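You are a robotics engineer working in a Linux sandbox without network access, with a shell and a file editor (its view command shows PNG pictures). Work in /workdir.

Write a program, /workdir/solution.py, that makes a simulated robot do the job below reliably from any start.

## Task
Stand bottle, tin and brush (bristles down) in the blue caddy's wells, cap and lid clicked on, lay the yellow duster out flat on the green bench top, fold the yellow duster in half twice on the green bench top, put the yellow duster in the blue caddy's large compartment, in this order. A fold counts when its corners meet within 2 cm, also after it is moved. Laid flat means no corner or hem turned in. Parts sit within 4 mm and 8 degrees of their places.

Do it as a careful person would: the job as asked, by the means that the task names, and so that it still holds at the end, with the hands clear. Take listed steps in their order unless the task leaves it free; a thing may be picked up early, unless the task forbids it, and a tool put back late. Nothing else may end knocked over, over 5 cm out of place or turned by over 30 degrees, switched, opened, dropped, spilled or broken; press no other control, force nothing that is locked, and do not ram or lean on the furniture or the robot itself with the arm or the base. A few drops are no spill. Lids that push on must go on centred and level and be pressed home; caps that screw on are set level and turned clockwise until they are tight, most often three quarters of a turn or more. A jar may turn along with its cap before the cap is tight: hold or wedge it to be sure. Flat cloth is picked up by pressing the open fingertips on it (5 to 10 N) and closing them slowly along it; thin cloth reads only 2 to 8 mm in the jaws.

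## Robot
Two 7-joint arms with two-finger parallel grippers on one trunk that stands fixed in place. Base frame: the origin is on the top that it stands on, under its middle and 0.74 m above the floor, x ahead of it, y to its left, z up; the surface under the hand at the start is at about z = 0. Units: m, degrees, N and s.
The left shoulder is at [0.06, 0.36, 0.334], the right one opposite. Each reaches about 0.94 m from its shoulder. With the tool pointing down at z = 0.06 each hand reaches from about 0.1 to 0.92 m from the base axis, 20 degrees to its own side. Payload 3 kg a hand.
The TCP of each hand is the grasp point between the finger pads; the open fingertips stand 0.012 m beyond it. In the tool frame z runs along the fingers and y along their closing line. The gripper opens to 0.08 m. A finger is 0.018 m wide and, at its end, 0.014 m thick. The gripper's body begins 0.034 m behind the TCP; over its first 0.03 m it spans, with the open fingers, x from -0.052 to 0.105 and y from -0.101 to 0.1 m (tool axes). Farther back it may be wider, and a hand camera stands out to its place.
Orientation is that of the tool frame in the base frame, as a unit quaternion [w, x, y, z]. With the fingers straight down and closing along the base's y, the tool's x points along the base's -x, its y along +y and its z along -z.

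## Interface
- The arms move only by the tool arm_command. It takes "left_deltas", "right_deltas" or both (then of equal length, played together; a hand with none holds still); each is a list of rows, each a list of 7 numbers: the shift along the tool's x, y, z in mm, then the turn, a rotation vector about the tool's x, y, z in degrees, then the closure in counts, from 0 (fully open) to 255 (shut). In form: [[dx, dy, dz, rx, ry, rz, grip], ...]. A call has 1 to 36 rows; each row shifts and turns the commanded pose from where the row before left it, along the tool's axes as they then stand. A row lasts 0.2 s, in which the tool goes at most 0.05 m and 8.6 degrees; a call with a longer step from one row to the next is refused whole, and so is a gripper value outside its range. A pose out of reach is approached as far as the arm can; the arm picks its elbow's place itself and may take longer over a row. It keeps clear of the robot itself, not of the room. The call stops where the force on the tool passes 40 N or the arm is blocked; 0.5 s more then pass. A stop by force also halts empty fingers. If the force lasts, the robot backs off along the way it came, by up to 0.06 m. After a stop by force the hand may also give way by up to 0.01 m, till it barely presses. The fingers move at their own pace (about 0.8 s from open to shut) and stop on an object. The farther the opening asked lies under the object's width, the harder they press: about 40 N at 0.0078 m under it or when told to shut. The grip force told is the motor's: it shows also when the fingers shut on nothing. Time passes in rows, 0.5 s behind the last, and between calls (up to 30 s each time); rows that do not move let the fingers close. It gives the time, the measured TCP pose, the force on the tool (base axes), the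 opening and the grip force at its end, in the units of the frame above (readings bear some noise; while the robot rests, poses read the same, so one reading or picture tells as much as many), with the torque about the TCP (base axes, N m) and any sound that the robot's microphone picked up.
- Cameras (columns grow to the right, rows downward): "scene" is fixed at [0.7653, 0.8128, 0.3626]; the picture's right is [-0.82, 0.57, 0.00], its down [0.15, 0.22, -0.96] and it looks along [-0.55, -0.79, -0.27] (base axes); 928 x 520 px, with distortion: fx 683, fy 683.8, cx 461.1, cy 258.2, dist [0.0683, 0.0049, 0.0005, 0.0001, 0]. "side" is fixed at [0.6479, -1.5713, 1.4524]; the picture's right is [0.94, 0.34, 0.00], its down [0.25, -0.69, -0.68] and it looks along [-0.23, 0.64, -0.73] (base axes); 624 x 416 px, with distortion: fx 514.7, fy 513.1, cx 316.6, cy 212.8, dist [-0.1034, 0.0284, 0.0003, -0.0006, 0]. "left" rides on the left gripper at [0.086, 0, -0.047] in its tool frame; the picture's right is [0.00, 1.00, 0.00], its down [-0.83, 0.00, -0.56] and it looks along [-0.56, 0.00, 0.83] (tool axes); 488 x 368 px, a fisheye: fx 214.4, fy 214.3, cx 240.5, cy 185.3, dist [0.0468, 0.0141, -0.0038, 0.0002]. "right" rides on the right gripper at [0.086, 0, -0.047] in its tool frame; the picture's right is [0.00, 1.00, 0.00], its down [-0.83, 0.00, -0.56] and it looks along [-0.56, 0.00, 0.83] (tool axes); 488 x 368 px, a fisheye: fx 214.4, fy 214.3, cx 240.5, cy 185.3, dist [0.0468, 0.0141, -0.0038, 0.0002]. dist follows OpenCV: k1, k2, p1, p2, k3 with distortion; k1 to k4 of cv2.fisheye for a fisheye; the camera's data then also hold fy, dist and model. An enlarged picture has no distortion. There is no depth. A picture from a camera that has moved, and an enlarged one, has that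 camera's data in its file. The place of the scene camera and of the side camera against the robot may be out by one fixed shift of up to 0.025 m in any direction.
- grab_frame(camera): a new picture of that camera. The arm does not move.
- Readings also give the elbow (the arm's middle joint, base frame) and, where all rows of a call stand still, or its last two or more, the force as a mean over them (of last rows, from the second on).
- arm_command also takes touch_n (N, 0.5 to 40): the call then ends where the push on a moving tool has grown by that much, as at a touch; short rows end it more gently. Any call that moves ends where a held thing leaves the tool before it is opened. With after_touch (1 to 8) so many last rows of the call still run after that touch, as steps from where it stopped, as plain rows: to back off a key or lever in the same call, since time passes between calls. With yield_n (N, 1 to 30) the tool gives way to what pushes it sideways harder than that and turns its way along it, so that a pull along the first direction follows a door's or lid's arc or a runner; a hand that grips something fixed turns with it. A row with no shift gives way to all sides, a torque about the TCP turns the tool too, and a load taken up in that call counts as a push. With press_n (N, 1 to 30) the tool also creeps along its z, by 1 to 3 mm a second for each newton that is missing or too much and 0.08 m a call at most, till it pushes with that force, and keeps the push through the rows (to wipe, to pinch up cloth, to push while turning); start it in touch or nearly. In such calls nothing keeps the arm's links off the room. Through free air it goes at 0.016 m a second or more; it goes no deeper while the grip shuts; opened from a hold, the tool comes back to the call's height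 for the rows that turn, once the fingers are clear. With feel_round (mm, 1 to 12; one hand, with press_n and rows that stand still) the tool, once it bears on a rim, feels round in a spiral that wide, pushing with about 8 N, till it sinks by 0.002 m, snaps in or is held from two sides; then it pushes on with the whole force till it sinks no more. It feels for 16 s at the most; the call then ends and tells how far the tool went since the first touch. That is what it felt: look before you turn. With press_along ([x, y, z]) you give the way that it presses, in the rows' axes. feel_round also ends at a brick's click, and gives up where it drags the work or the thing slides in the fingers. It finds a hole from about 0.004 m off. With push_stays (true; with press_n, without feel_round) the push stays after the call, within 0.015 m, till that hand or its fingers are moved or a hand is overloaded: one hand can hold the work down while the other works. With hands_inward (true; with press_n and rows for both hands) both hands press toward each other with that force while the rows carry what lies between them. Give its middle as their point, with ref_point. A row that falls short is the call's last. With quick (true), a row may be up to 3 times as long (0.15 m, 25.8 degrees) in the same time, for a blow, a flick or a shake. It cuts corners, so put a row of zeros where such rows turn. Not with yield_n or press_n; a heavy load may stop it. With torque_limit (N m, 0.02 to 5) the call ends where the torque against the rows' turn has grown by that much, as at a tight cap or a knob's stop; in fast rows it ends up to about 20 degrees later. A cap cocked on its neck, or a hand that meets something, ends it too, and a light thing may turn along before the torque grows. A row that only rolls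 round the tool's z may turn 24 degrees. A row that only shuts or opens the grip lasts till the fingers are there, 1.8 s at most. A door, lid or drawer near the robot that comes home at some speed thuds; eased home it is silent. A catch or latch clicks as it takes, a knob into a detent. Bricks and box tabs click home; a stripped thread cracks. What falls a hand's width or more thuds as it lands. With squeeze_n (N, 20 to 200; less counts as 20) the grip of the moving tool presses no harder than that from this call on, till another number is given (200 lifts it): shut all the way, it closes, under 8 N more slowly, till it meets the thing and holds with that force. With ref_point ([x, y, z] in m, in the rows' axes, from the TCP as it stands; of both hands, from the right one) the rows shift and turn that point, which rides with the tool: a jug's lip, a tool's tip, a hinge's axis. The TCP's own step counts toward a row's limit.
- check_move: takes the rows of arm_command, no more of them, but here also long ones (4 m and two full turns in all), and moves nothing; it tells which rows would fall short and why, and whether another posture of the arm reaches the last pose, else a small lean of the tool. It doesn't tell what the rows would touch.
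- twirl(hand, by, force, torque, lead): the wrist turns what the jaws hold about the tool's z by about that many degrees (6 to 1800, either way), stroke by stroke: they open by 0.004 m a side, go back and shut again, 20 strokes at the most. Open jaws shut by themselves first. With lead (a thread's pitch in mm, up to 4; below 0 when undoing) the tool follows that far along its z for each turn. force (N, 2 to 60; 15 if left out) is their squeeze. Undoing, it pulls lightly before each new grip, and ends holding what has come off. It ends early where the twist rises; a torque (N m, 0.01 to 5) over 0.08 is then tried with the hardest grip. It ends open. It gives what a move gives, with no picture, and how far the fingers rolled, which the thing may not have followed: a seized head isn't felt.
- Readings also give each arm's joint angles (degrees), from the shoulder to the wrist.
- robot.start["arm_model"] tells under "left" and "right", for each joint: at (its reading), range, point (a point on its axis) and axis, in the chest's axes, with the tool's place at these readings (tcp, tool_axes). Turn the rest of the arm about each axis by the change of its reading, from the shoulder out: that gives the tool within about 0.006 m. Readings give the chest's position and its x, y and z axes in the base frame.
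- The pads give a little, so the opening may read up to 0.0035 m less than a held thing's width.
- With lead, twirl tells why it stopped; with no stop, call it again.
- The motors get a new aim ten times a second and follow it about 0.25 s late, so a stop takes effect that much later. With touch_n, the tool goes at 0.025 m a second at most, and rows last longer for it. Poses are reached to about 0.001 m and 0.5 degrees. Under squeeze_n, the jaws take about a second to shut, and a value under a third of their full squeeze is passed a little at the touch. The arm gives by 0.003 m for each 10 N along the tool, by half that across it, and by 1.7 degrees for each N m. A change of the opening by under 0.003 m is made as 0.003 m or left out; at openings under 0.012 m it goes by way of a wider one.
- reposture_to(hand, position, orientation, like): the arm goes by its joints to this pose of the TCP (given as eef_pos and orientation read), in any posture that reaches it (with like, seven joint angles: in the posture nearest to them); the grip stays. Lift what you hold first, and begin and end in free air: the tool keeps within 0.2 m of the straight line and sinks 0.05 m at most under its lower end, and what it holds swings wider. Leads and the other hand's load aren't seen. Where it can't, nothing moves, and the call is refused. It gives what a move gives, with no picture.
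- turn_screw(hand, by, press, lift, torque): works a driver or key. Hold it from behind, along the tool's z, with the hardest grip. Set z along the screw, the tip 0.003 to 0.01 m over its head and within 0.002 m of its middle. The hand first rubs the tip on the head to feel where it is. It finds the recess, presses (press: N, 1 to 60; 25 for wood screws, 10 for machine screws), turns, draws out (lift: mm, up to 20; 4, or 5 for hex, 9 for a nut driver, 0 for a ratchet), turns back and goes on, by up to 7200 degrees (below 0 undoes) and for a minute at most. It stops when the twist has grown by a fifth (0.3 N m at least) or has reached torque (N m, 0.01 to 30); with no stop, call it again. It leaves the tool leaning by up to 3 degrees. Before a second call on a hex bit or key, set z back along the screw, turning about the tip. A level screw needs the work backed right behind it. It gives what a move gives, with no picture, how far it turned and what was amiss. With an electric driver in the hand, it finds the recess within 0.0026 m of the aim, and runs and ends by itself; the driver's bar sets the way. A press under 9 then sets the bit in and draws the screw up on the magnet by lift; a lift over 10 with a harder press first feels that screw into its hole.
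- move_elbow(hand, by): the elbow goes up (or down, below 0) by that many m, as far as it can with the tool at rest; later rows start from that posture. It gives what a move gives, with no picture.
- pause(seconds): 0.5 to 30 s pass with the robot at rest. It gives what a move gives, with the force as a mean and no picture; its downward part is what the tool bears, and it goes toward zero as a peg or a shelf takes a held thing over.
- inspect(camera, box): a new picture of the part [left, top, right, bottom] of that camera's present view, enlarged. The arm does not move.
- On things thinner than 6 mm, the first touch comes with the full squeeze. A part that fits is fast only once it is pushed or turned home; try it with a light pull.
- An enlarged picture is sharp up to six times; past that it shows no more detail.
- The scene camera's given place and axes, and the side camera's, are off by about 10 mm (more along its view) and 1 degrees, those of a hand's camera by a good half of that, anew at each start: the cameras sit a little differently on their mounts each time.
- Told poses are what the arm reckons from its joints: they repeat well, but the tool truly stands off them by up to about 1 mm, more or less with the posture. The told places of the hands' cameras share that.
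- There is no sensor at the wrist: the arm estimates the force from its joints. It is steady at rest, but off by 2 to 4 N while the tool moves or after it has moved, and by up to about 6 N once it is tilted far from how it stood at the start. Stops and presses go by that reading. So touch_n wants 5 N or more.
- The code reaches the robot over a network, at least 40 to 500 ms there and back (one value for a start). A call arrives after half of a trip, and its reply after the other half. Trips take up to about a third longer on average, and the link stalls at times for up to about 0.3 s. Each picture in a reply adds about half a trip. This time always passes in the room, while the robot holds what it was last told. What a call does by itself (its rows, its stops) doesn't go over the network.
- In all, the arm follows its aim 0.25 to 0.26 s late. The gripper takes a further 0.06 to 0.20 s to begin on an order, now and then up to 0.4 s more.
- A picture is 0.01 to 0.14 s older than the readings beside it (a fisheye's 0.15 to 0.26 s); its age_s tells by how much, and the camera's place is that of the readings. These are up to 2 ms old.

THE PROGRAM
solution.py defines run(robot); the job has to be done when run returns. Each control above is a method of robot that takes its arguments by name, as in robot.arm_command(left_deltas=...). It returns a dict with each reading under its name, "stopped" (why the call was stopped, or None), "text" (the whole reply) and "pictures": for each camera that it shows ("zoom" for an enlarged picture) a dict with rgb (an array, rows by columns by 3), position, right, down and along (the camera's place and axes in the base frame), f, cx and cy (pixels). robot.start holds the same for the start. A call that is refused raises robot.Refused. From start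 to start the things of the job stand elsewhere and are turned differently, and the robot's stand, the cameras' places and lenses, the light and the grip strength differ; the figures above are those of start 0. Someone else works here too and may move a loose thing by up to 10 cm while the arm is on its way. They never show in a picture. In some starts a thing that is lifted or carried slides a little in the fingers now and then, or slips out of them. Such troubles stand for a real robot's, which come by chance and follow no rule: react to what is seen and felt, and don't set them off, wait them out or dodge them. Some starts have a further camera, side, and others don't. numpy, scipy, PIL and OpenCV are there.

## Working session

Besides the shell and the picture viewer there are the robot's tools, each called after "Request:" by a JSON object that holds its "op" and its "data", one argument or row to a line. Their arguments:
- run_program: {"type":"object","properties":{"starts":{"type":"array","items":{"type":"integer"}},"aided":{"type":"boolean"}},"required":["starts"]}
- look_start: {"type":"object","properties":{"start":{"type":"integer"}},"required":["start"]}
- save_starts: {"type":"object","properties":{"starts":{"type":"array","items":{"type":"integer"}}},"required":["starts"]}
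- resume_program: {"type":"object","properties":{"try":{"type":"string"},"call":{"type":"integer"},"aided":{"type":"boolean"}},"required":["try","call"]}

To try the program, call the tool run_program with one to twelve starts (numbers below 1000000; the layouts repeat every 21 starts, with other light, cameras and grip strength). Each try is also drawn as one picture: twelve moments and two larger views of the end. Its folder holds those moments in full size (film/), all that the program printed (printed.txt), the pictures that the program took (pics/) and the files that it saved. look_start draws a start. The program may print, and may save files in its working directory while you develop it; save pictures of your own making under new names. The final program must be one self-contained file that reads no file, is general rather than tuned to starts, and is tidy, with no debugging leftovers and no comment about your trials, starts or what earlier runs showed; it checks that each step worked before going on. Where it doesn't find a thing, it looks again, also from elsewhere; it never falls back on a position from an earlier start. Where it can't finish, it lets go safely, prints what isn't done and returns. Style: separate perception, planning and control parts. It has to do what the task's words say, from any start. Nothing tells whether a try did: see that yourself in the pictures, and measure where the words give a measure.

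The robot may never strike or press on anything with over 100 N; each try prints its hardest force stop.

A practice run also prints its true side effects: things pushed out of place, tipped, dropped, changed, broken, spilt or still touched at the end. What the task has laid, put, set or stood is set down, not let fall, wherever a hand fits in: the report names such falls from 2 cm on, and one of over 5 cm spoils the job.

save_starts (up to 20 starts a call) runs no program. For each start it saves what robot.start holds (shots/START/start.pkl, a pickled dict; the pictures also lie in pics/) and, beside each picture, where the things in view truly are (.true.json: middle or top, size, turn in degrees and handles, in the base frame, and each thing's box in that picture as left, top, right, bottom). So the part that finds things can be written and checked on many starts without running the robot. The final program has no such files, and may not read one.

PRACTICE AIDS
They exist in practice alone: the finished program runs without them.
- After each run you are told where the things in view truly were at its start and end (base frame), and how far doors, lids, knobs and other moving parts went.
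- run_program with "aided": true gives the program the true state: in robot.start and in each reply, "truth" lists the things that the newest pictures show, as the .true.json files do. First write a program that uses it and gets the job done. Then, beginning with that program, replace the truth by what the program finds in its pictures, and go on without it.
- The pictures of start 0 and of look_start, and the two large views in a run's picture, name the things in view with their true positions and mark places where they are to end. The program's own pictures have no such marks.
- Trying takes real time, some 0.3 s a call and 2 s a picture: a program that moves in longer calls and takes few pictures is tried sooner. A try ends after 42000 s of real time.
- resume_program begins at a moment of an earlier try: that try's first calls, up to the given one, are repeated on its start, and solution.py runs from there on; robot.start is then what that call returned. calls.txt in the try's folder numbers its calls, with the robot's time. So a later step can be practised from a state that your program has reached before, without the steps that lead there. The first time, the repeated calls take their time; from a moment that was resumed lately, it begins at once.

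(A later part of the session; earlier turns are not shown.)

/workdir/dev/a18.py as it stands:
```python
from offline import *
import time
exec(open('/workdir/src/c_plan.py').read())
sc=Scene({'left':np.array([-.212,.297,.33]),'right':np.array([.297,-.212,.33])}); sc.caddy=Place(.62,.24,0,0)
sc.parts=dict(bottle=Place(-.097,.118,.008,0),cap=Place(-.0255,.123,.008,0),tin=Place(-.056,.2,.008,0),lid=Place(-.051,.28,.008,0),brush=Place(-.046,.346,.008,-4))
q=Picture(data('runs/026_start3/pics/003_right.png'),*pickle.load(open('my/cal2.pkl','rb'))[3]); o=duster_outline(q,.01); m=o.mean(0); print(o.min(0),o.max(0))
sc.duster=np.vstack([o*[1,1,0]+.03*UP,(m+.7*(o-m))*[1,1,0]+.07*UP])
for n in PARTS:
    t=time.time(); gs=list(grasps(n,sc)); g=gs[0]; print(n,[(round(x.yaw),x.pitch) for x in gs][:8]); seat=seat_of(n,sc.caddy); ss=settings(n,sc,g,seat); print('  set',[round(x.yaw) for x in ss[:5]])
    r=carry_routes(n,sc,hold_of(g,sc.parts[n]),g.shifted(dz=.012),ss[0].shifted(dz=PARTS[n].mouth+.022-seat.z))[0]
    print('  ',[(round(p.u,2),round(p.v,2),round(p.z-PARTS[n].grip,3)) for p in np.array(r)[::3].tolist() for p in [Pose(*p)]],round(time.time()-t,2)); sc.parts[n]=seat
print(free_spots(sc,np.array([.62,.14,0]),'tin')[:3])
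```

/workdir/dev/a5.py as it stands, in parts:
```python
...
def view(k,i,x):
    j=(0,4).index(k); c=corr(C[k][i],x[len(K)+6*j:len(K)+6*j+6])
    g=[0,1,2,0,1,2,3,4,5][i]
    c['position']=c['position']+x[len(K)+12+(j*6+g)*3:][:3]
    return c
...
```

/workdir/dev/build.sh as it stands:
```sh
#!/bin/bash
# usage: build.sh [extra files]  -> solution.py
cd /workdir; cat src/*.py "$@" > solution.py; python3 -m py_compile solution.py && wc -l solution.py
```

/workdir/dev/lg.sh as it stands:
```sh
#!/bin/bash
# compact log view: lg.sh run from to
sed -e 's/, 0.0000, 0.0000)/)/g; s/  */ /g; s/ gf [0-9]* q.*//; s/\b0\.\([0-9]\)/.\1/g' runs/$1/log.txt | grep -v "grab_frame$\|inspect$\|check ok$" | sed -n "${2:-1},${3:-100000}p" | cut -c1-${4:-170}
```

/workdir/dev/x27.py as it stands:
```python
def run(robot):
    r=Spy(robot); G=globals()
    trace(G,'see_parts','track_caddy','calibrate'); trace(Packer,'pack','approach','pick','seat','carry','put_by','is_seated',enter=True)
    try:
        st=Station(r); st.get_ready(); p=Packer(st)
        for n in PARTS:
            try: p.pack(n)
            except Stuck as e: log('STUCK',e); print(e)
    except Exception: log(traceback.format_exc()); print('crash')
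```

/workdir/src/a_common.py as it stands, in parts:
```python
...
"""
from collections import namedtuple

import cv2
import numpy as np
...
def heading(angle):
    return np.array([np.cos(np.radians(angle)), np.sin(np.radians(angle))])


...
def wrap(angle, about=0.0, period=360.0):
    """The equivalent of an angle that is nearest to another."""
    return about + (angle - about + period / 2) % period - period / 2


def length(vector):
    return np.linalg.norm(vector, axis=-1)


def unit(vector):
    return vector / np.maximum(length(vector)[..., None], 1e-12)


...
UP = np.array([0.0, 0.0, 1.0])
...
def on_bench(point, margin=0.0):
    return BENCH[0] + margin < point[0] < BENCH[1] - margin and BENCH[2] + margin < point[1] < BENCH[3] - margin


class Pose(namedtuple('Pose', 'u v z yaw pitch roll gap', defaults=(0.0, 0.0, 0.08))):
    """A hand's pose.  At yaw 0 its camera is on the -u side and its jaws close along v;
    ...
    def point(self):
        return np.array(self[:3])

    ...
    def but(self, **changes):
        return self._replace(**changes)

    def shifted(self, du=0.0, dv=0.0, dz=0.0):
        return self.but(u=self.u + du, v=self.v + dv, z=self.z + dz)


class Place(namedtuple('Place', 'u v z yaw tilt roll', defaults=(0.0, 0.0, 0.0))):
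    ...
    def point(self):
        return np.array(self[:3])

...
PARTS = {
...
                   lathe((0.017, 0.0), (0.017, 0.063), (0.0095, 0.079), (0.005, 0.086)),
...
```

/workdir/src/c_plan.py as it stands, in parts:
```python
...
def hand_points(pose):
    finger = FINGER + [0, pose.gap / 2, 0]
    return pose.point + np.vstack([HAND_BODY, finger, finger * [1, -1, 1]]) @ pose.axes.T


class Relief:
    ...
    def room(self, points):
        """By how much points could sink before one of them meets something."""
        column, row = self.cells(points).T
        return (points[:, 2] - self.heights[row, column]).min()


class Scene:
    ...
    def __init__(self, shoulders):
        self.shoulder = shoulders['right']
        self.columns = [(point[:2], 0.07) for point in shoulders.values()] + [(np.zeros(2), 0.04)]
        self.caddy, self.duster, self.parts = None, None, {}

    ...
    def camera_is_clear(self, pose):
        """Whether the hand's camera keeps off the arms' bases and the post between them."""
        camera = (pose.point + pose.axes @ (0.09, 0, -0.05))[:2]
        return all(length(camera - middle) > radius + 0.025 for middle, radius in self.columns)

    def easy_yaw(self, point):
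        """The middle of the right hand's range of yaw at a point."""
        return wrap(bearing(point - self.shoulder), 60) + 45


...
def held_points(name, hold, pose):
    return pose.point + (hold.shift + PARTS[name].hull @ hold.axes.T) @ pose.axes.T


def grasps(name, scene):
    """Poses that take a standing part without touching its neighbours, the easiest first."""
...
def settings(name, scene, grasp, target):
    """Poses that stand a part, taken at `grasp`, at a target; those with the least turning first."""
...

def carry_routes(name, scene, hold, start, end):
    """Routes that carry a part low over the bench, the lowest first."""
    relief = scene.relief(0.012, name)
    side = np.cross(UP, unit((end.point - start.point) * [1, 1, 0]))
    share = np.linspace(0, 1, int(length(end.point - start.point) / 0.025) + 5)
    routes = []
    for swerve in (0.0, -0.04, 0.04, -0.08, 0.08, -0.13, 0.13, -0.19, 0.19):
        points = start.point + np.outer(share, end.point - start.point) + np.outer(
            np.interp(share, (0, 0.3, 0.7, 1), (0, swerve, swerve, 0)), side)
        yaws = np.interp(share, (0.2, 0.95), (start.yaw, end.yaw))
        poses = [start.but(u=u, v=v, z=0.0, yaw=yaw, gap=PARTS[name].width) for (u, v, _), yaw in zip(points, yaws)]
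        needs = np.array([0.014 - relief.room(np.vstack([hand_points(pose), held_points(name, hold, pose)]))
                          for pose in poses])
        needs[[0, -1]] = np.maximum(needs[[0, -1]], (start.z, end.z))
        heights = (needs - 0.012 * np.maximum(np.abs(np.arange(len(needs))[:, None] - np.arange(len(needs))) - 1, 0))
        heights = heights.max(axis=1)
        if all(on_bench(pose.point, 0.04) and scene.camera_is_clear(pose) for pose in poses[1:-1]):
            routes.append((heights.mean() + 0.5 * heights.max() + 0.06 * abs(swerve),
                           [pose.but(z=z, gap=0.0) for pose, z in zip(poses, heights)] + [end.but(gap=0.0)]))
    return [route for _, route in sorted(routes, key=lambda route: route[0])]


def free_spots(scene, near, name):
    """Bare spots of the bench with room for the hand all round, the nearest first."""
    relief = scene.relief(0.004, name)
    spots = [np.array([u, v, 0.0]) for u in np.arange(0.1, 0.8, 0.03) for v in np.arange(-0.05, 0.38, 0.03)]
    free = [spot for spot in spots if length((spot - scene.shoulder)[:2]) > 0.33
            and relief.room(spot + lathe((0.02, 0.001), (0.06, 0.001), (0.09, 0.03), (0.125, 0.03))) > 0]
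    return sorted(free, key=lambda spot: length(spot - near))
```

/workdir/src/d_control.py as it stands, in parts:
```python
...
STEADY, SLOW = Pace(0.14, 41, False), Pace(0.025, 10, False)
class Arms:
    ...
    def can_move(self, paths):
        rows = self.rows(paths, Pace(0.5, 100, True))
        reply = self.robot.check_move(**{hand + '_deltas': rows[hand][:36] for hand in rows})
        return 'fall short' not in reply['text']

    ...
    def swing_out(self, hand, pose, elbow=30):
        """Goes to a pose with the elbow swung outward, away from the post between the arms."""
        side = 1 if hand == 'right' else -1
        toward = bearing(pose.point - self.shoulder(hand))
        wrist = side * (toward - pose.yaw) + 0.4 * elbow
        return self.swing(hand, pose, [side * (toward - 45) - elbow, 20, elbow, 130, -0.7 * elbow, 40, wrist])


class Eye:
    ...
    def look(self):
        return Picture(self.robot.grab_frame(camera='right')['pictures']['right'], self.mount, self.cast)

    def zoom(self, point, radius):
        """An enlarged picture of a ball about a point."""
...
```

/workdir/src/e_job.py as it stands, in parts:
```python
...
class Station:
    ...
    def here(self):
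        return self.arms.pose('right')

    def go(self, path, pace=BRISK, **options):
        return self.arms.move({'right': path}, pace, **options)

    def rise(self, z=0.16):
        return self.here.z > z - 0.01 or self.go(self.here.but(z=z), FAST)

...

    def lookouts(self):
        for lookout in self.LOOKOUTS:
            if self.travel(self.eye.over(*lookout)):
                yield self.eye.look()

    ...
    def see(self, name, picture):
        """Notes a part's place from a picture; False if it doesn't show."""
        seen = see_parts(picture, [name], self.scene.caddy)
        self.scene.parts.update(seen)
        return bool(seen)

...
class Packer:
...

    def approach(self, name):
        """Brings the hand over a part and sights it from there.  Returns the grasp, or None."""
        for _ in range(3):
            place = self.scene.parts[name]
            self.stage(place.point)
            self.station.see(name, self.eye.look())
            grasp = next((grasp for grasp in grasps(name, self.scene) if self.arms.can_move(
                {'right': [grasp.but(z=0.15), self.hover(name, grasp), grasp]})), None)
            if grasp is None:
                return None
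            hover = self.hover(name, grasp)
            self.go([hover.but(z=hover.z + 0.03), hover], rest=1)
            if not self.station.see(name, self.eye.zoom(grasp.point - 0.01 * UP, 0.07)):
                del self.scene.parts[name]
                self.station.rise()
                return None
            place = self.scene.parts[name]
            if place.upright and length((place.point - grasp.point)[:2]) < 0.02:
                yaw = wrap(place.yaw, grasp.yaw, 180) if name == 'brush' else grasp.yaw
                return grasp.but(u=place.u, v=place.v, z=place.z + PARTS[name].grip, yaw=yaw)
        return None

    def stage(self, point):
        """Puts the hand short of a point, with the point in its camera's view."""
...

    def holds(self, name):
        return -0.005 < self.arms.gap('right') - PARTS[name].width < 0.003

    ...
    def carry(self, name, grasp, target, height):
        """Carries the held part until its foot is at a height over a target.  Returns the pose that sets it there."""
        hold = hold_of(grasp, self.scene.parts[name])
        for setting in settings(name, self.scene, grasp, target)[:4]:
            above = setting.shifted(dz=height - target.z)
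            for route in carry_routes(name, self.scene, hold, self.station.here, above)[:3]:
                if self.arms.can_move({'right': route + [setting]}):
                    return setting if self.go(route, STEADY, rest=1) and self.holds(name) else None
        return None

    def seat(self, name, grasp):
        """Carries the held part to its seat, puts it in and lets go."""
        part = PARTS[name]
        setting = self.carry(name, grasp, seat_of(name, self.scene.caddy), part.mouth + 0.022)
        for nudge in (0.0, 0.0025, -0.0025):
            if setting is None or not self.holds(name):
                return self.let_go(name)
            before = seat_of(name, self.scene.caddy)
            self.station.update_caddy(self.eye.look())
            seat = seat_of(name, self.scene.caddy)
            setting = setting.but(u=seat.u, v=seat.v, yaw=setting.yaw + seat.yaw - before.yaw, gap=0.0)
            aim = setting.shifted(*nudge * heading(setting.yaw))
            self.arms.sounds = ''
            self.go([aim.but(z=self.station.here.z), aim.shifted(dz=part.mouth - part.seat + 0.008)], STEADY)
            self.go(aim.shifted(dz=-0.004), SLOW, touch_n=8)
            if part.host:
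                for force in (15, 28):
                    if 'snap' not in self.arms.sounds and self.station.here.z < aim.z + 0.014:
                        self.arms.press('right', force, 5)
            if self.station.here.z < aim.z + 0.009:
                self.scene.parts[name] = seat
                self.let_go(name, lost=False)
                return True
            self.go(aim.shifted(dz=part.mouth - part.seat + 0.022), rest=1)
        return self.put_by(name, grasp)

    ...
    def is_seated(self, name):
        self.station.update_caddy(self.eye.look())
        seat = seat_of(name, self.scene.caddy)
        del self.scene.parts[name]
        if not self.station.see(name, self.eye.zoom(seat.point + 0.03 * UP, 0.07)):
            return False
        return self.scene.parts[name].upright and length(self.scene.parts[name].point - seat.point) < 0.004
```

```bash
cd /workdir; python3 - <<'EOF'
s=open('src/c_plan.py').read()
a=s.index('def carry_routes'); b=s.index('def free_spots')
s=s[:a]+'''def carry_route(name, scene, hold, start, end):
    """The route that carries a part lowest over the bench while the arm keeps well off the robot."""
    relief = scene.relief(0.012, name)
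    side = np.cross(UP, unit((end.point - start.point) * [1, 1, 0]))
    share = np.linspace(0, 1, int(length(end.point - start.point) / 0.03) + 4)
    swerves = np.linspace(-0.18, 0.18, 25)
    bends = 6 * (swerves[:, None] - swerves) ** 2
    totals, stations, choices = np.where(np.abs(swerves) < 1e-6, 0.0, 1e3), [], []
    for done in share:
        pose = start.but(u=0.0, v=0.0, z=0.0, yaw=np.interp(done, (0.2, 0.95), (start.yaw, end.yaw)), gap=0.0)
        hand = hand_points(pose.but(gap=PARTS[name].width))
        load = np.vstack([hand, held_points(name, hold, pose)])
        points = (start.point + done * (end.point - start.point) + np.outer(swerves, side)) * [1, 1, 0]
        needs = np.array([0.014 - relief.room(load + point) for point in points])
        costs = needs + [4 * scene.crowding(point, hand + point) for point in points]
        stations.append([pose.but(u=u, v=v, z=z) for (u, v, _), z in zip(points, needs)])
        choices.append((totals + bends).argmin(axis=1))
        totals = costs + ((totals + bends).min(axis=1) if done else totals)
    lane, route = len(swerves) // 2, []
    for station, choice in zip(stations[::-1], choices[::-1]):
        route.insert(0, station[lane])
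        lane = choice[lane]
    needs = np.array([pose.z for pose in route])
    needs[[0, -1]] = np.maximum(needs[[0, -1]], (start.z, end.z))
    apart = np.abs(np.arange(len(needs))[:, None] - np.arange(len(needs)))
    heights = (needs - 0.015 * np.maximum(apart - 1, 0)).max(axis=1)
    return [pose.but(z=z) for pose, z in zip(route, heights)] + [end.but(gap=0.0)]


'''+s[b:]
s=s.replace("""        self.columns = [(point[:2], 0.07) for point in shoulders.values()] + [(np.zeros(2), 0.04)]
""","""        self.columns = [(point[:2], 0.07) for point in shoulders.values()] + [(np.zeros(2), 0.05)]
""")
s=s.replace("length(camera - middle) > radius + 0.025","length(camera - middle) > radius + 0.02")
s=s.replace('''    def easy_yaw''','''    def crowding(self, point, hand):
        """By how much a hand is too near to the robot's own parts, or to the bench's edge."""
        gaps = [length(hand[::4, :2] - middle).min() - radius - 0.015 for middle, radius in self.columns]
        gaps += [length((point - self.shoulder)[:2]) - 0.31, 0.0 if on_bench(point, 0.05) else -0.05]
        return -sum(min(gap, 0.0) for gap in gaps)

    def easy_yaw''')
open('src/c_plan.py','w').write(s)

s=open('src/e_job.py').read()
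a=s.index("    def approach"); b=s.index("    def holds")
s=s[:a]+'''    def approach(self, name):
        """Brings the hand over a part and sights it from there.  Returns the grasp, or None."""
        for attempt in range(3):
            self.station.stage(self.scene.parts[name].point, anew=attempt == 1)
            self.station.see(name, self.eye.look())
            grasp = next((grasp for grasp in islice(grasps(name, self.scene), 6 * (attempt + 1)) if self.arms.can_move(
                {'right': [grasp.but(z=0.15), self.hover(name, grasp), grasp]})), None)
            if grasp is None:
                continue
            hover = self.hover(name, grasp)
            self.go([hover.but(z=max(hover.z + 0.02, 0.12)), hover], rest=1)
            if not self.station.see(name, self.eye.zoom(grasp.point - 0.01 * UP, 0.07)):
                break
            place = self.scene.parts[name]
            if place.upright and length((place.point - grasp.point)[:2]) < 0.02:
                yaw = wrap(place.yaw, grasp.yaw, 180) if name == 'brush' else grasp.yaw
                return grasp.but(u=place.u, v=place.v, z=place.z + PARTS[name].grip, yaw=yaw)
        del self.scene.parts[name]
        self.station.rise()
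        return None

'''+s[b:]
s=s.replace('''    def lookouts(self):''','''    def stage(self, point, anew=False):
        """Puts the hand short of a point, in an easy posture and with the point in the camera's view."""
        yaw = self.scene.easy_yaw(point)
        u, v = point[:2] - (0.12 if point[0] < 0.15 else 0.0) * heading(yaw)
        self.rise()
        if anew or length(self.here.point[:2] - (u, v)) > 0.2:
            self.arms.swing_out('right', Pose(u, max(v, 0.2) if u < 0.15 else v, 0.17, yaw, -15), 35)

    def lookouts(self):''')
a=s.index("        for setting in settings(name, self.scene, grasp, target)[:4]"); b=s.index("    def seat(")
s=s[:a]+'''        options = settings(name, self.scene, grasp, target)[:3]
        for lift in (0.0, 0.04, 0.1):
            for setting in options:
                above = setting.shifted(dz=height - target.z)
                route = carry_route(name, self.scene, hold, self.station.here, above)
                route = [pose.shifted(dz=lift) for pose in route[:-1]] + route[-1:]
                if self.arms.can_move({'right': route + [setting]}):
                    return setting if self.go(route, STEADY, rest=1) and self.holds(name) else None
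        return None

'''+s[b:]
s=s.replace('''        if not self.station.see(name, self.eye.zoom(seat.point + 0.03 * UP, 0.07)):
            return False
        return''','''        if not (self.station.see(name, self.eye.zoom(seat.point + 0.03 * UP, 0.07))
                or self.station.see(name, self.eye.look())):
            return False
        return''')
open('src/e_job.py','w').write(s)
s=open('src/a_common.py').read()
s=s.replace("from collections import namedtuple\n","from collections import namedtuple\nfrom itertools import islice\n")
open('src/a_common.py','w').write(s)
EOF
sed -i 's/r=carry_routes(\(.*\))\[0\]$/r=carry_route(\1)/' dev/a18.py; python3 dev/a18.py | cut -c1-300;  bash dev/build.sh dev/hook.py dev/x27.py
```

```text
[0.1593 0.1503 0.01  ] [0.3457 0.3374 0.01  ]
bottle [(185, -15), (185, -21), (185, 0), (160, -15), (160, -21), (160, 0), (210, -15), (210, -21)]
  set [185, 180, 195, 165, 210]
   [(-0.1, 0.12, 0.056), (-0.02, 0.16, 0.056), (0.07, 0.14, 0.026), (0.15, 0.11, 0.014), (0.23, 0.11, 0.014), (0.31, 0.1, 0.014), (0.4, 0.08, 0.014), (0.48, 0.06, 0.014), (0.56, 0.06, 0.014), (0.64, 0.06, 0.033), (0.69, 0.14, 0.048)] 0.11
tin [(176, -15), (176, -21), (176, 0), (151, -15), (151, -21), (151, 0), (201, -15), (201, -21)]
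  set [45, 0, -45, 30, 15]
   [(-0.06, 0.2, 0.02), (0.02, 0.18, 0.014), (0.1, 0.13, 0.014), (0.18, 0.1, 0.015), (0.25, 0.1, 0.017), (0.34, 0.1, 0.014), (0.41, 0.08, 0.014), (0.49, 0.04, 0.014), (0.57, 0.05, 0.037), (0.63, 0.14, 0.04)] 0.09
brush [(176, -15), (176, -21), (176, 0), (-4, 0)]
  set [0, 180]
   [(-0.05, 0.35, 0.02), (0.02, 0.31, 0.014), (0.07, 0.19, 0.014), (0.13, 0.13, 0.014), (0.21, 0.1, 0.014), (0.29, 0.1, 0.014), (0.37, 0.09, 0.014), (0.45, 0.06, 0.014), (0.56, 0.14, 0.042)] 0.08
cap [(179, -15), (179, -21), (179, 0), (154, -15), (154, -21), (154, 0), (204, -15), (204, -21)]
  set [179, 180, 165, 195, 150]
   [(-0.03, 0.12, 0.02), (0.05, 0.15, 0.014), (0.13, 0.11, 0.014), (0.21, 0.1, 0.039), (0.29, 0.1, 0.039), (0.37, 0.1, 0.026), (0.46, 0.06, 0.014), (0.54, 0.01, 0.037), (0.62, 0.0, 0.082), (0.69, 0.14, 0.112)] 0.1
lid [(170, -15), (170, -21), (170, 0), (145, -15), (145, -21), (145, 0), (195, -15), (195, -21)]
  set [45, -45, 15, 0, -15]
   [(-0.05, 0.28, 0.02), (0.02, 0.22, 0.014), (0.09, 0.16, 0.014), (0.16, 0.1, 0.014), (0.24, 0.1, 0.026), (0.32, 0.11, 0.014), (0.4, 0.09, 0.014), (0.48, 0.06, 0.014), (0.56, 0.05, 0.045), (0.63, 0.14, 0.06)] 0.09
[array([ 0.61, -0.02,  0.  ]), array([ 0.64, -0.02,  0.  ]), array([ 0.58, -0.02,  0.  ])]
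1046 solution.py
```

```bash
cd /workdir; sed -i 's/bends = 6 \* (swerves\[:, None\] - swerves) \*\* 2/bends = 6 * (swerves[:, None] - swerves) ** 2 + (np.abs(swerves[:, None] - swerves) > 0.035)/' src/c_plan.py; bash dev/build.sh dev/hook.py dev/x27.py
```

```text
1046 solution.py
```

Request:
{"op": "run_program", "data": {
  "starts": [4,3],
  "aided": true
}}

```text
start 4: the program ran to its end; ended at 171 s after 111 calls; force stops 0; side effects: none; picture: runs/028_start4/film.png
truly, at the start (base frame, m): spray bottle middle [0.025, 0.18, 0.051], turned 133.0 degrees; polish tin middle [0.111, 0.212, 0.025], turned 133.0 degrees; grille brush middle [0.219, 0.311, 0.025], turned 133.0 degrees; teal cap middle [0.081, 0.135, 0.02], turned 133.0 degrees; red lid middle [0.17, 0.267, 0.014], turned 133.0 degrees; yellow duster middle [0.354, -0.015, 0.019], its own corners [[0.332, -0.123, 0.001], [0.287, -0.022, 0.001], [0.302, -0.011, 0.013], [0.46, -0.025, 0.001]], 25% lying open; green bench top top [0.248, -0.177, 0.0], turned 135.0 degrees; blue caddy's large compartment top [0.636, -0.24, 0.004], turned 135.0 degrees; blue caddy middle [0.608, -0.269, 0.013], turned 135.0 degrees
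truly, at the end (base frame, m): spray bottle middle [0.589, -0.395, 0.047], turned 132.0 degrees; polish tin middle [0.544, -0.35, 0.021], turned 2.0 degrees; grille brush middle [0.493, -0.301, 0.021], turned -44.0 degrees; teal cap middle [0.589, -0.395, 0.084], turned 134.0 degrees; red lid middle [0.544, -0.35, 0.037], turned 7.0 degrees; yellow duster middle [0.354, -0.015, 0.019], its own corners [[0.332, -0.123, 0.001], [0.287, -0.022, 0.001], [0.302, -0.011, 0.013], [0.46, -0.025, 0.001]], 25% lying open; green bench top top [0.248, -0.177, 0.0], turned 135.0 degrees; blue caddy's large compartment top [0.637, -0.241, 0.004], turned 135.0 degrees; blue caddy middle [0.609, -0.269, 0.013], turned 135.0 degrees; panel kit board middle [0.405, -0.238, -0.186], turned 135.0 degrees; orange t-shirt middle [0.365, -0.671, 0.044], its own corners (two of the hem, then the upper outer ends) [[0.426, -0.599, 0.004], [0.371, -0.692, 0.002], [0.331, -0.523, 0.012], [0.456, -0.665, 0.001]], the middle of its top edge [0.264, -0.727, 0.004], 12% lying open

start 3: the program ran to its end; ended at 200 s after 136 calls; force stops 0; side effects: none; picture: runs/028_start3/film.png
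truly, at the start (base frame, m): spray bottle middle [0.015, 0.152, 0.051], turned 131.0 degrees; polish tin middle [0.102, 0.181, 0.025], turned 131.0 degrees; grille brush middle [0.212, 0.277, 0.025], turned 131.0 degrees; teal cap middle [0.069, 0.105, 0.02], turned 131.0 degrees; red lid middle [0.162, 0.234, 0.014], turned 131.0 degrees; yellow duster middle [0.354, -0.015, 0.019], its own corners [[0.332, -0.123, 0.001], [0.287, -0.022, 0.001], [0.302, -0.011, 0.013], [0.46, -0.025, 0.001]], 25% lying open; green bench top top [0.248, -0.177, 0.0], turned 135.0 degrees; blue caddy's large compartment top [0.636, -0.24, 0.004], turned 135.0 degrees; blue caddy middle [0.608, -0.269, 0.013], turned 135.0 degrees
truly, at the end (base frame, m): spray bottle middle [0.015, 0.152, 0.051], turned 131.0 degrees; polish tin middle [0.546, -0.35, 0.021], turned 132.0 degrees; grille brush middle [0.494, -0.297, 0.021], turned 136.0 degrees; teal cap middle [0.592, -0.395, 0.016], turned 133.0 degrees; red lid middle [0.546, -0.35, 0.037], turned 132.0 degrees; yellow duster middle [0.354, -0.015, 0.019], its own corners [[0.332, -0.123, 0.001], [0.287, -0.022, 0.001], [0.302, -0.011, 0.013], [0.46, -0.025, 0.001]], 25% lying open; green bench top top [0.248, -0.177, 0.0], turned 135.0 degrees; blue caddy's large compartment top [0.638, -0.239, 0.004], turned 135.0 degrees; blue caddy middle [0.61, -0.268, 0.013], turned 135.0 degrees; lens ring middle [0.674, -0.45, -0.181], turned 135.0 degrees; speaker module middle [0.593, -0.532, -0.172], turned 135.0 degrees; orange t-shirt middle [0.365, -0.671, 0.044], its own corners (two of the hem, then the upper outer ends) [[0.426, -0.599, 0.004], [0.371, -0.692, 0.002], [0.331, -0.523, 0.012], [0.456, -0.665, 0.001]], the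 middle of its top edge [0.264, -0.727, 0.004], 12% lying open; panel kit board middle [0.405, -0.238, -0.186], turned 135.0 degrees; green terminal plug middle [0.499, -0.633, -0.175], turned 135.0 degrees
the bottle was not found
the cap could not be put in its place
```

```bash
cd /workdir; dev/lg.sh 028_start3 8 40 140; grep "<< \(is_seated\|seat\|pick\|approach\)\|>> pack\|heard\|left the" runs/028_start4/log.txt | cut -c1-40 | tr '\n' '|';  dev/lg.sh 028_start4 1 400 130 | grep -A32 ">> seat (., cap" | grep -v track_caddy
```

```text
 #1 t2.9 w12 swing l [-.1253 .7501 .2931] [-.1 4.9 -.1] F [-0. 1. 2.] gap .0801
 #2 t5.1 w19 r [.3892 .2622 .3518] [100.1 19.9 -.1] F [ 1. -2. 0.] gap .0801
 #4 t8.1 w33 r [.6191 .1397 .1605] [ 2.5 -7.9 .1] F [-0. -1. -1.] gap .0801
 #7 t11.2 w45 r [.6198 .1394 .1597] [92.6 -8.1 .3] F [ 1. 0. -1.] gap .0801
 #10 t14.4 w58 r [.6194 .1401 .1598] [-177.5 -8.2 .1] F [ 0. -0. -1.] gap .0801
 = calibrate [] ([ .0035 -.0017 -.0191 .0012 .0014 -.0134], (.6192, .2398, .0000, .1996), .0002)
 = see_parts [] {tin:(-.0561, .1993, .0080, 0), brush:(-.0451, .3429, .0080, -2.8012), lid:(-.0521, .2780, .0080, 0), cap:(-.0275, .1202, .0
>> pack (., bottle)
 = see_parts [] {}
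 #14 t18.9 w77 r [.3881 .263 .3516] [100.3 20.1 -0. ] F [ 0. -1. -0.] gap .0801
 = track_caddy [] (.6197, .2398, .0000, .1195)
 = see_parts [] {}
 #16 t21.8 w89 r [.0652 .2318 .2905] [149.7 20.1 .2] F [ 1. 0. -1.] gap .0801
 = track_caddy [] None
 = see_parts [] {}
 #18 t25.5 w105 r [.6521 .1557 .3512] [59.9 20.2 .1] F [ 0. -1. 0.] gap .0801
 = track_caddy [] (.6192, .2397, .0000, .1525)
 = see_parts [] {}
 #20 t28.0 w116 r [ .56 -.0778 .3518] [20. 19.9 0. ] F [ 0. -2. -1.] gap .0801
 = track_caddy [] (.6174, .2389, .0000, .1435)
 = see_parts [] {}
STUCK the bottle was not found
>> pack (., tin)
>> approach (., tin)
 #22 t31.2 w130 swing r [.0627 .1995 .1701] [175.5 -15. .1] F [ 0. -0. -1.] gap .0801
 = see_parts [] {tin:(-.0561, .2005, .0080, 0)}
 #25 t33.7 w142 r [-.0559 .2002 .0869] [175.5 -15.1 0. ] F [-1. 1. 0.] gap .0639
 = see_parts [] {tin:(-.0569, .2002, .0080, 0)}
<< approach (-.0569, .2002, .0440, 175.5481, -15, 0, .0640)
>> pick (., tin, (-.0569, .2002, .0440, 175.5481, -15, 0, .0640))
 #27 t35.5 w152 r [-.0566 .2003 .0442] [175.8 -15. -.2] F [-1. -2. -0.] gap .0639
 #28 t37.1 w160 r [-.0568 .2007 .0558] [175.3 -15.1 -0. ] F [ 0. -0. -1.] gap .0468
 T tin [-.0566 .2008 .037 ] yaw 131.0 tilt 0
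>> pack (., bottle)|<< approach  (-0.1093, 0.1443, 0.0600, 1|<< pick  True|<< seat  True|<< is_seated  True|>> pack (., tin)|<< approach  (-0.0714, 0.2281, 0.0440, 1|<< pick  True|<< seat  True|<< is_seated  True|>> pack (., brush)|<< approach  (-0.0355, 0.3662, 0.0420, 1|<< pick  True|<< seat  True|<< is_seated  True|>> pack (., cap)|<< approach  (-0.0375, 0.1517, 0.0245, 1|<< pick  True|     * heard : snap|<< seat  True|<< is_seated  True|>> pack (., lid)|<< approach  (-0.0682, 0.3078, 0.0240, 1|<< pick  False|<< approach  (-0.0680, 0.3198, 0.0240, 1|<< pick  True|     * heard : snap|<< seat  True|<< is_seated  True|>> seat (., cap, (-.0375, .1517, .0245, 177.6118, -15, 0, .0420))
>> carry (., cap, (-.0375, .1517, .0245, 177.6118, -15, 0, .0420), (.6943, .1369, .0725, .2829), .1120)
 T cap [-.0389 .152 .031 ] yaw 133.0 tilt 0
 #75 t119.4 w541 r [.5431 .0501 .0627] [177.4 -15.2 .1] F [ 0. 1. -1.] gap .0253
 T cap [.5424 .0502 .058 ] yaw 133.0 tilt 0
 #76 t122.8 w557 r [.6936 .1374 .1305] [177.5 -14.8 .3] F [ 0. -0. -0.] gap .0253
 T cap [.693 .1372 .125 ] yaw 133.0 tilt 0
<< carry (.6943, .1369, .0890, 177.6118, -15, 0, .0380)
 #78 t124.3 w566 r [.6949 .1367 .114 ] [177.9 -15.4 -.1] F [ 1. -0. 0.] gap .0253
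 T cap [.6937 .1365 .109 ] yaw 133.0 tilt 0
 #79 t126.3 w581 r [.6954 .1369 .0901] [178. -14.9 0. ] F [ 1. -1. 3.] gap .0253
 STOP stopped in row 6 (right hand): the force on the tool changed by as much as was asked; the commanded 
 T bottle [.6944 .1372 .047 ] yaw 132.0 tilt 0
 T cap [.6944 .1372 .085 ] yaw 133.0 tilt 0
 #80 t128.1 w598 r [.6959 .1372 .0898] [177.9 -14.8 .1] F [-0. -3. 17.] gap .0253
 T cap [.6951 .1379 .085 ] yaw 133.0 tilt 0
 #81 t129.7 w615 r [.6969 .1377 .0886] [178. -14.9 0. ] F [-1. -4. 28.] gap .0253
 * heard : snap
 T bottle [.6958 .1372 .047 ] yaw 132.0 tilt 0
 T cap [.6958 .1372 .083 ] yaw 134.0 tilt 0
 #82 t131.4 w627 r [.6952 .1365 .1506] [177.9 -14.8 .2] F [ 1. -0. -3.] gap .0383
 T bottle [.6951 .1365 .047 ] yaw 132.0 tilt 0
 T cap [.6951 .1365 .084 ] yaw 133.0 tilt 0
<< seat True
>> is_seated (., cap)
 = see_parts [] {cap:(.6962, .1361, .0725, .4781)}
<< is_seated True
<< pack None
>> pack (., lid)
>> approach (., lid)
 #85 t135.8 w652 swing r [.0482 .2842 .1701] [170.4 -15.1 -.1] F [ 1. 0. -1.] gap .0383
```

```bash
cd /workdir; ls; wc -l src/* dev/*.py; cat src/a_common.py
```

```text
__pycache__
dev
my
pics
runs
shots
solution.py
src
start0
summ.py
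  141 src/a_common.py
  331 src/b_see.py
  153 src/c_plan.py
  137 src/d_control.py
  220 src/e_job.py
   15 dev/a1.py
   19 dev/a10.py
   22 dev/a11.py
   11 dev/a12.py
   17 dev/a13.py
   14 dev/a14.py
   13 dev/a15.py
   17 dev/a16.py
    7 dev/a17.py
   12 dev/a18.py
   13 dev/a2.py
    4 dev/a3.py
   28 dev/a4.py
   39 dev/a5.py
   24 dev/a6.py
   33 dev/a7.py
   12 dev/a8.py
   26 dev/a9.py
   24 dev/cam0.py
   51 dev/fit0.py
   55 dev/hook.py
   84 dev/lib0.py
  167 dev/lib1.py
   13 dev/mont.py
   31 dev/offline.py
   10 dev/oview.py
   37 dev/x26.py
    9 dev/x27.py
 1789 total
"""Packs the panel-care kit into its caddy, then lays out, folds and stows the duster.

Everything is reckoned in the bench frame: the base frame turned so that u runs along the
bench and v across it.  Lengths are in metres, angles in degrees.
"""
from collections import namedtuple
from itertools import islice

import cv2
import numpy as np
from scipy.spatial.transform import Rotation


# ======================================================================================
# Geometry and the shapes of things
# ======================================================================================

def turn(axes, *angles):
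    """Rotation matrix of successive turns about the moving axes."""
    return Rotation.from_euler(axes, angles if len(angles) > 1 else angles[0], degrees=True).as_matrix()


def heading(angle):
    return np.array([np.cos(np.radians(angle)), np.sin(np.radians(angle))])


def bearing(vector):
    return float(np.degrees(np.arctan2(vector[1], vector[0])))


def wrap(angle, about=0.0, period=360.0):
    """The equivalent of an angle that is nearest to another."""
    return about + (angle - about + period / 2) % period - period / 2


def length(vector):
    return np.linalg.norm(vector, axis=-1)


def unit(vector):
    return vector / np.maximum(length(vector)[..., None], 1e-12)


def ring(radius, z, count=96):
    return np.column_stack([radius * heading(np.arange(count) * 360 / count).T, np.full(count, z)])


def corners(half_u, half_v, z):
    return np.array([[half_u, half_v, z], [-half_u, half_v, z], [-half_u, -half_v, z], [half_u, -half_v, z]])


def lathe(*profile):
    """Points of a round body, from (radius, height) pairs."""
    return np.vstack([ring(radius, z) for radius, z in profile])


UP = np.array([0.0, 0.0, 1.0])
TO_BENCH = turn('Z', 45)
BENCH = (-0.29, 0.89, -0.34, 0.44)          # u and v limits of the bench top
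FINGERS_DOWN = np.diag([-1.0, 1.0, -1.0])


def on_bench(point, margin=0.0):
    return BENCH[0] + margin < point[0] < BENCH[1] - margin and BENCH[2] + margin < point[1] < BENCH[3] - margin


class Pose(namedtuple('Pose', 'u v z yaw pitch roll gap', defaults=(0.0, 0.0, 0.08))):
    """A hand's pose.  At yaw 0 its camera is on the -u side and its jaws close along v;
    a positive pitch points the fingers toward the camera's side."""

    @property
    def point(self):
        return np.array(self[:3])

    @property
    def axes(self):
        return turn('Z', self.yaw) @ FINGERS_DOWN @ turn('YX', self.pitch, self.roll)

    def but(self, **changes):
        return self._replace(**changes)

    def shifted(self, du=0.0, dv=0.0, dz=0.0):
        return self.but(u=self.u + du, v=self.v + dv, z=self.z + dz)


class Place(namedtuple('Place', 'u v z yaw tilt roll', defaults=(0.0, 0.0, 0.0))):
    """Where a thing's own frame is: its foot's middle, and how it is turned."""

    @property
    def point(self):
        return np.array(self[:3])

    @property
    def axes(self):
        return turn('ZYX', self.yaw, self.tilt, self.roll)

    def carry(self, points):
        return self.point + np.asarray(points) @ self.axes.T

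    @property
    def upright(self):
        return self.tilt == 0 and self.roll == 0


CADDY_HALF, CADDY_FLOOR, CADDY_RIM = (0.110, 0.145), 0.004, 0.023
COMPARTMENT = (0.0, 0.040)                  # middle of the large compartment, in the caddy
BOARD_TOP = 0.008

# colour: the colour that a part is known by;  patch: points of the surface of that colour
# hull: points of the whole part;  width: across the jaws;  grip: height of the grasp point
# well: its place in the caddy;  seat: height of its foot there;  mouth: height where it enters
# host: the part that it clicks on to
Part = namedtuple('Part', 'colour patch hull width height grip well seat mouth host', defaults=(None,))

CAP_HULL = lathe((0.0125, 0.0), (0.0125, 0.0225))
LID_HULL = lathe((0.025, 0.0), (0.025, 0.0125))
BRUSH_BACK = np.vstack([corners(0.0335, 0.0095, 0.017), corners(0.035, 0.009, 0.019), corners(0.033, 0.011, 0.019),
                        corners(0.035, 0.009, 0.031), corners(0.033, 0.011, 0.031), corners(0.032, 0.008, 0.034)])
PARTS = {
    'bottle': Part('teal', lathe((0.0169, 0.0295), (0.0169, 0.0552)),
                   lathe((0.017, 0.0), (0.017, 0.063), (0.0095, 0.079), (0.005, 0.086)),
                   0.034, 0.086, 0.052, (0.074, -0.103), CADDY_FLOOR, 0.026),
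    'tin': Part('cream', ring(0.0205, 0.0338), lathe((0.024, 0.0), (0.024, 0.034)),
                0.048, 0.034, 0.036, (0.012, -0.103), CADDY_FLOOR, 0.018),
    'brush': Part('wood', BRUSH_BACK, np.vstack([BRUSH_BACK, corners(0.032, 0.009, 0.0)]),
                  0.022, 0.034, 0.034, (-0.062, -0.103), CADDY_FLOOR, 0.020),
    'cap': Part('teal', CAP_HULL, CAP_HULL, 0.026, 0.023, 0.0165, (0.074, -0.103), 0.0725, 0.090, 'bottle'),
    'lid': Part('red', LID_HULL, LID_HULL, 0.050, 0.013, 0.0160, (0.012, -0.103), 0.030, 0.038, 'tin'),
}



def seat_of(name, caddy):
    """The place where a part is to end."""
    return Place(*caddy.carry([*PARTS[name].well, PARTS[name].seat]), caddy.yaw)


def in_caddy(point, caddy, margin=0.0):
    return (np.abs((point - caddy.point) @ caddy.axes)[:2] < np.add(CADDY_HALF, margin)).all()
```

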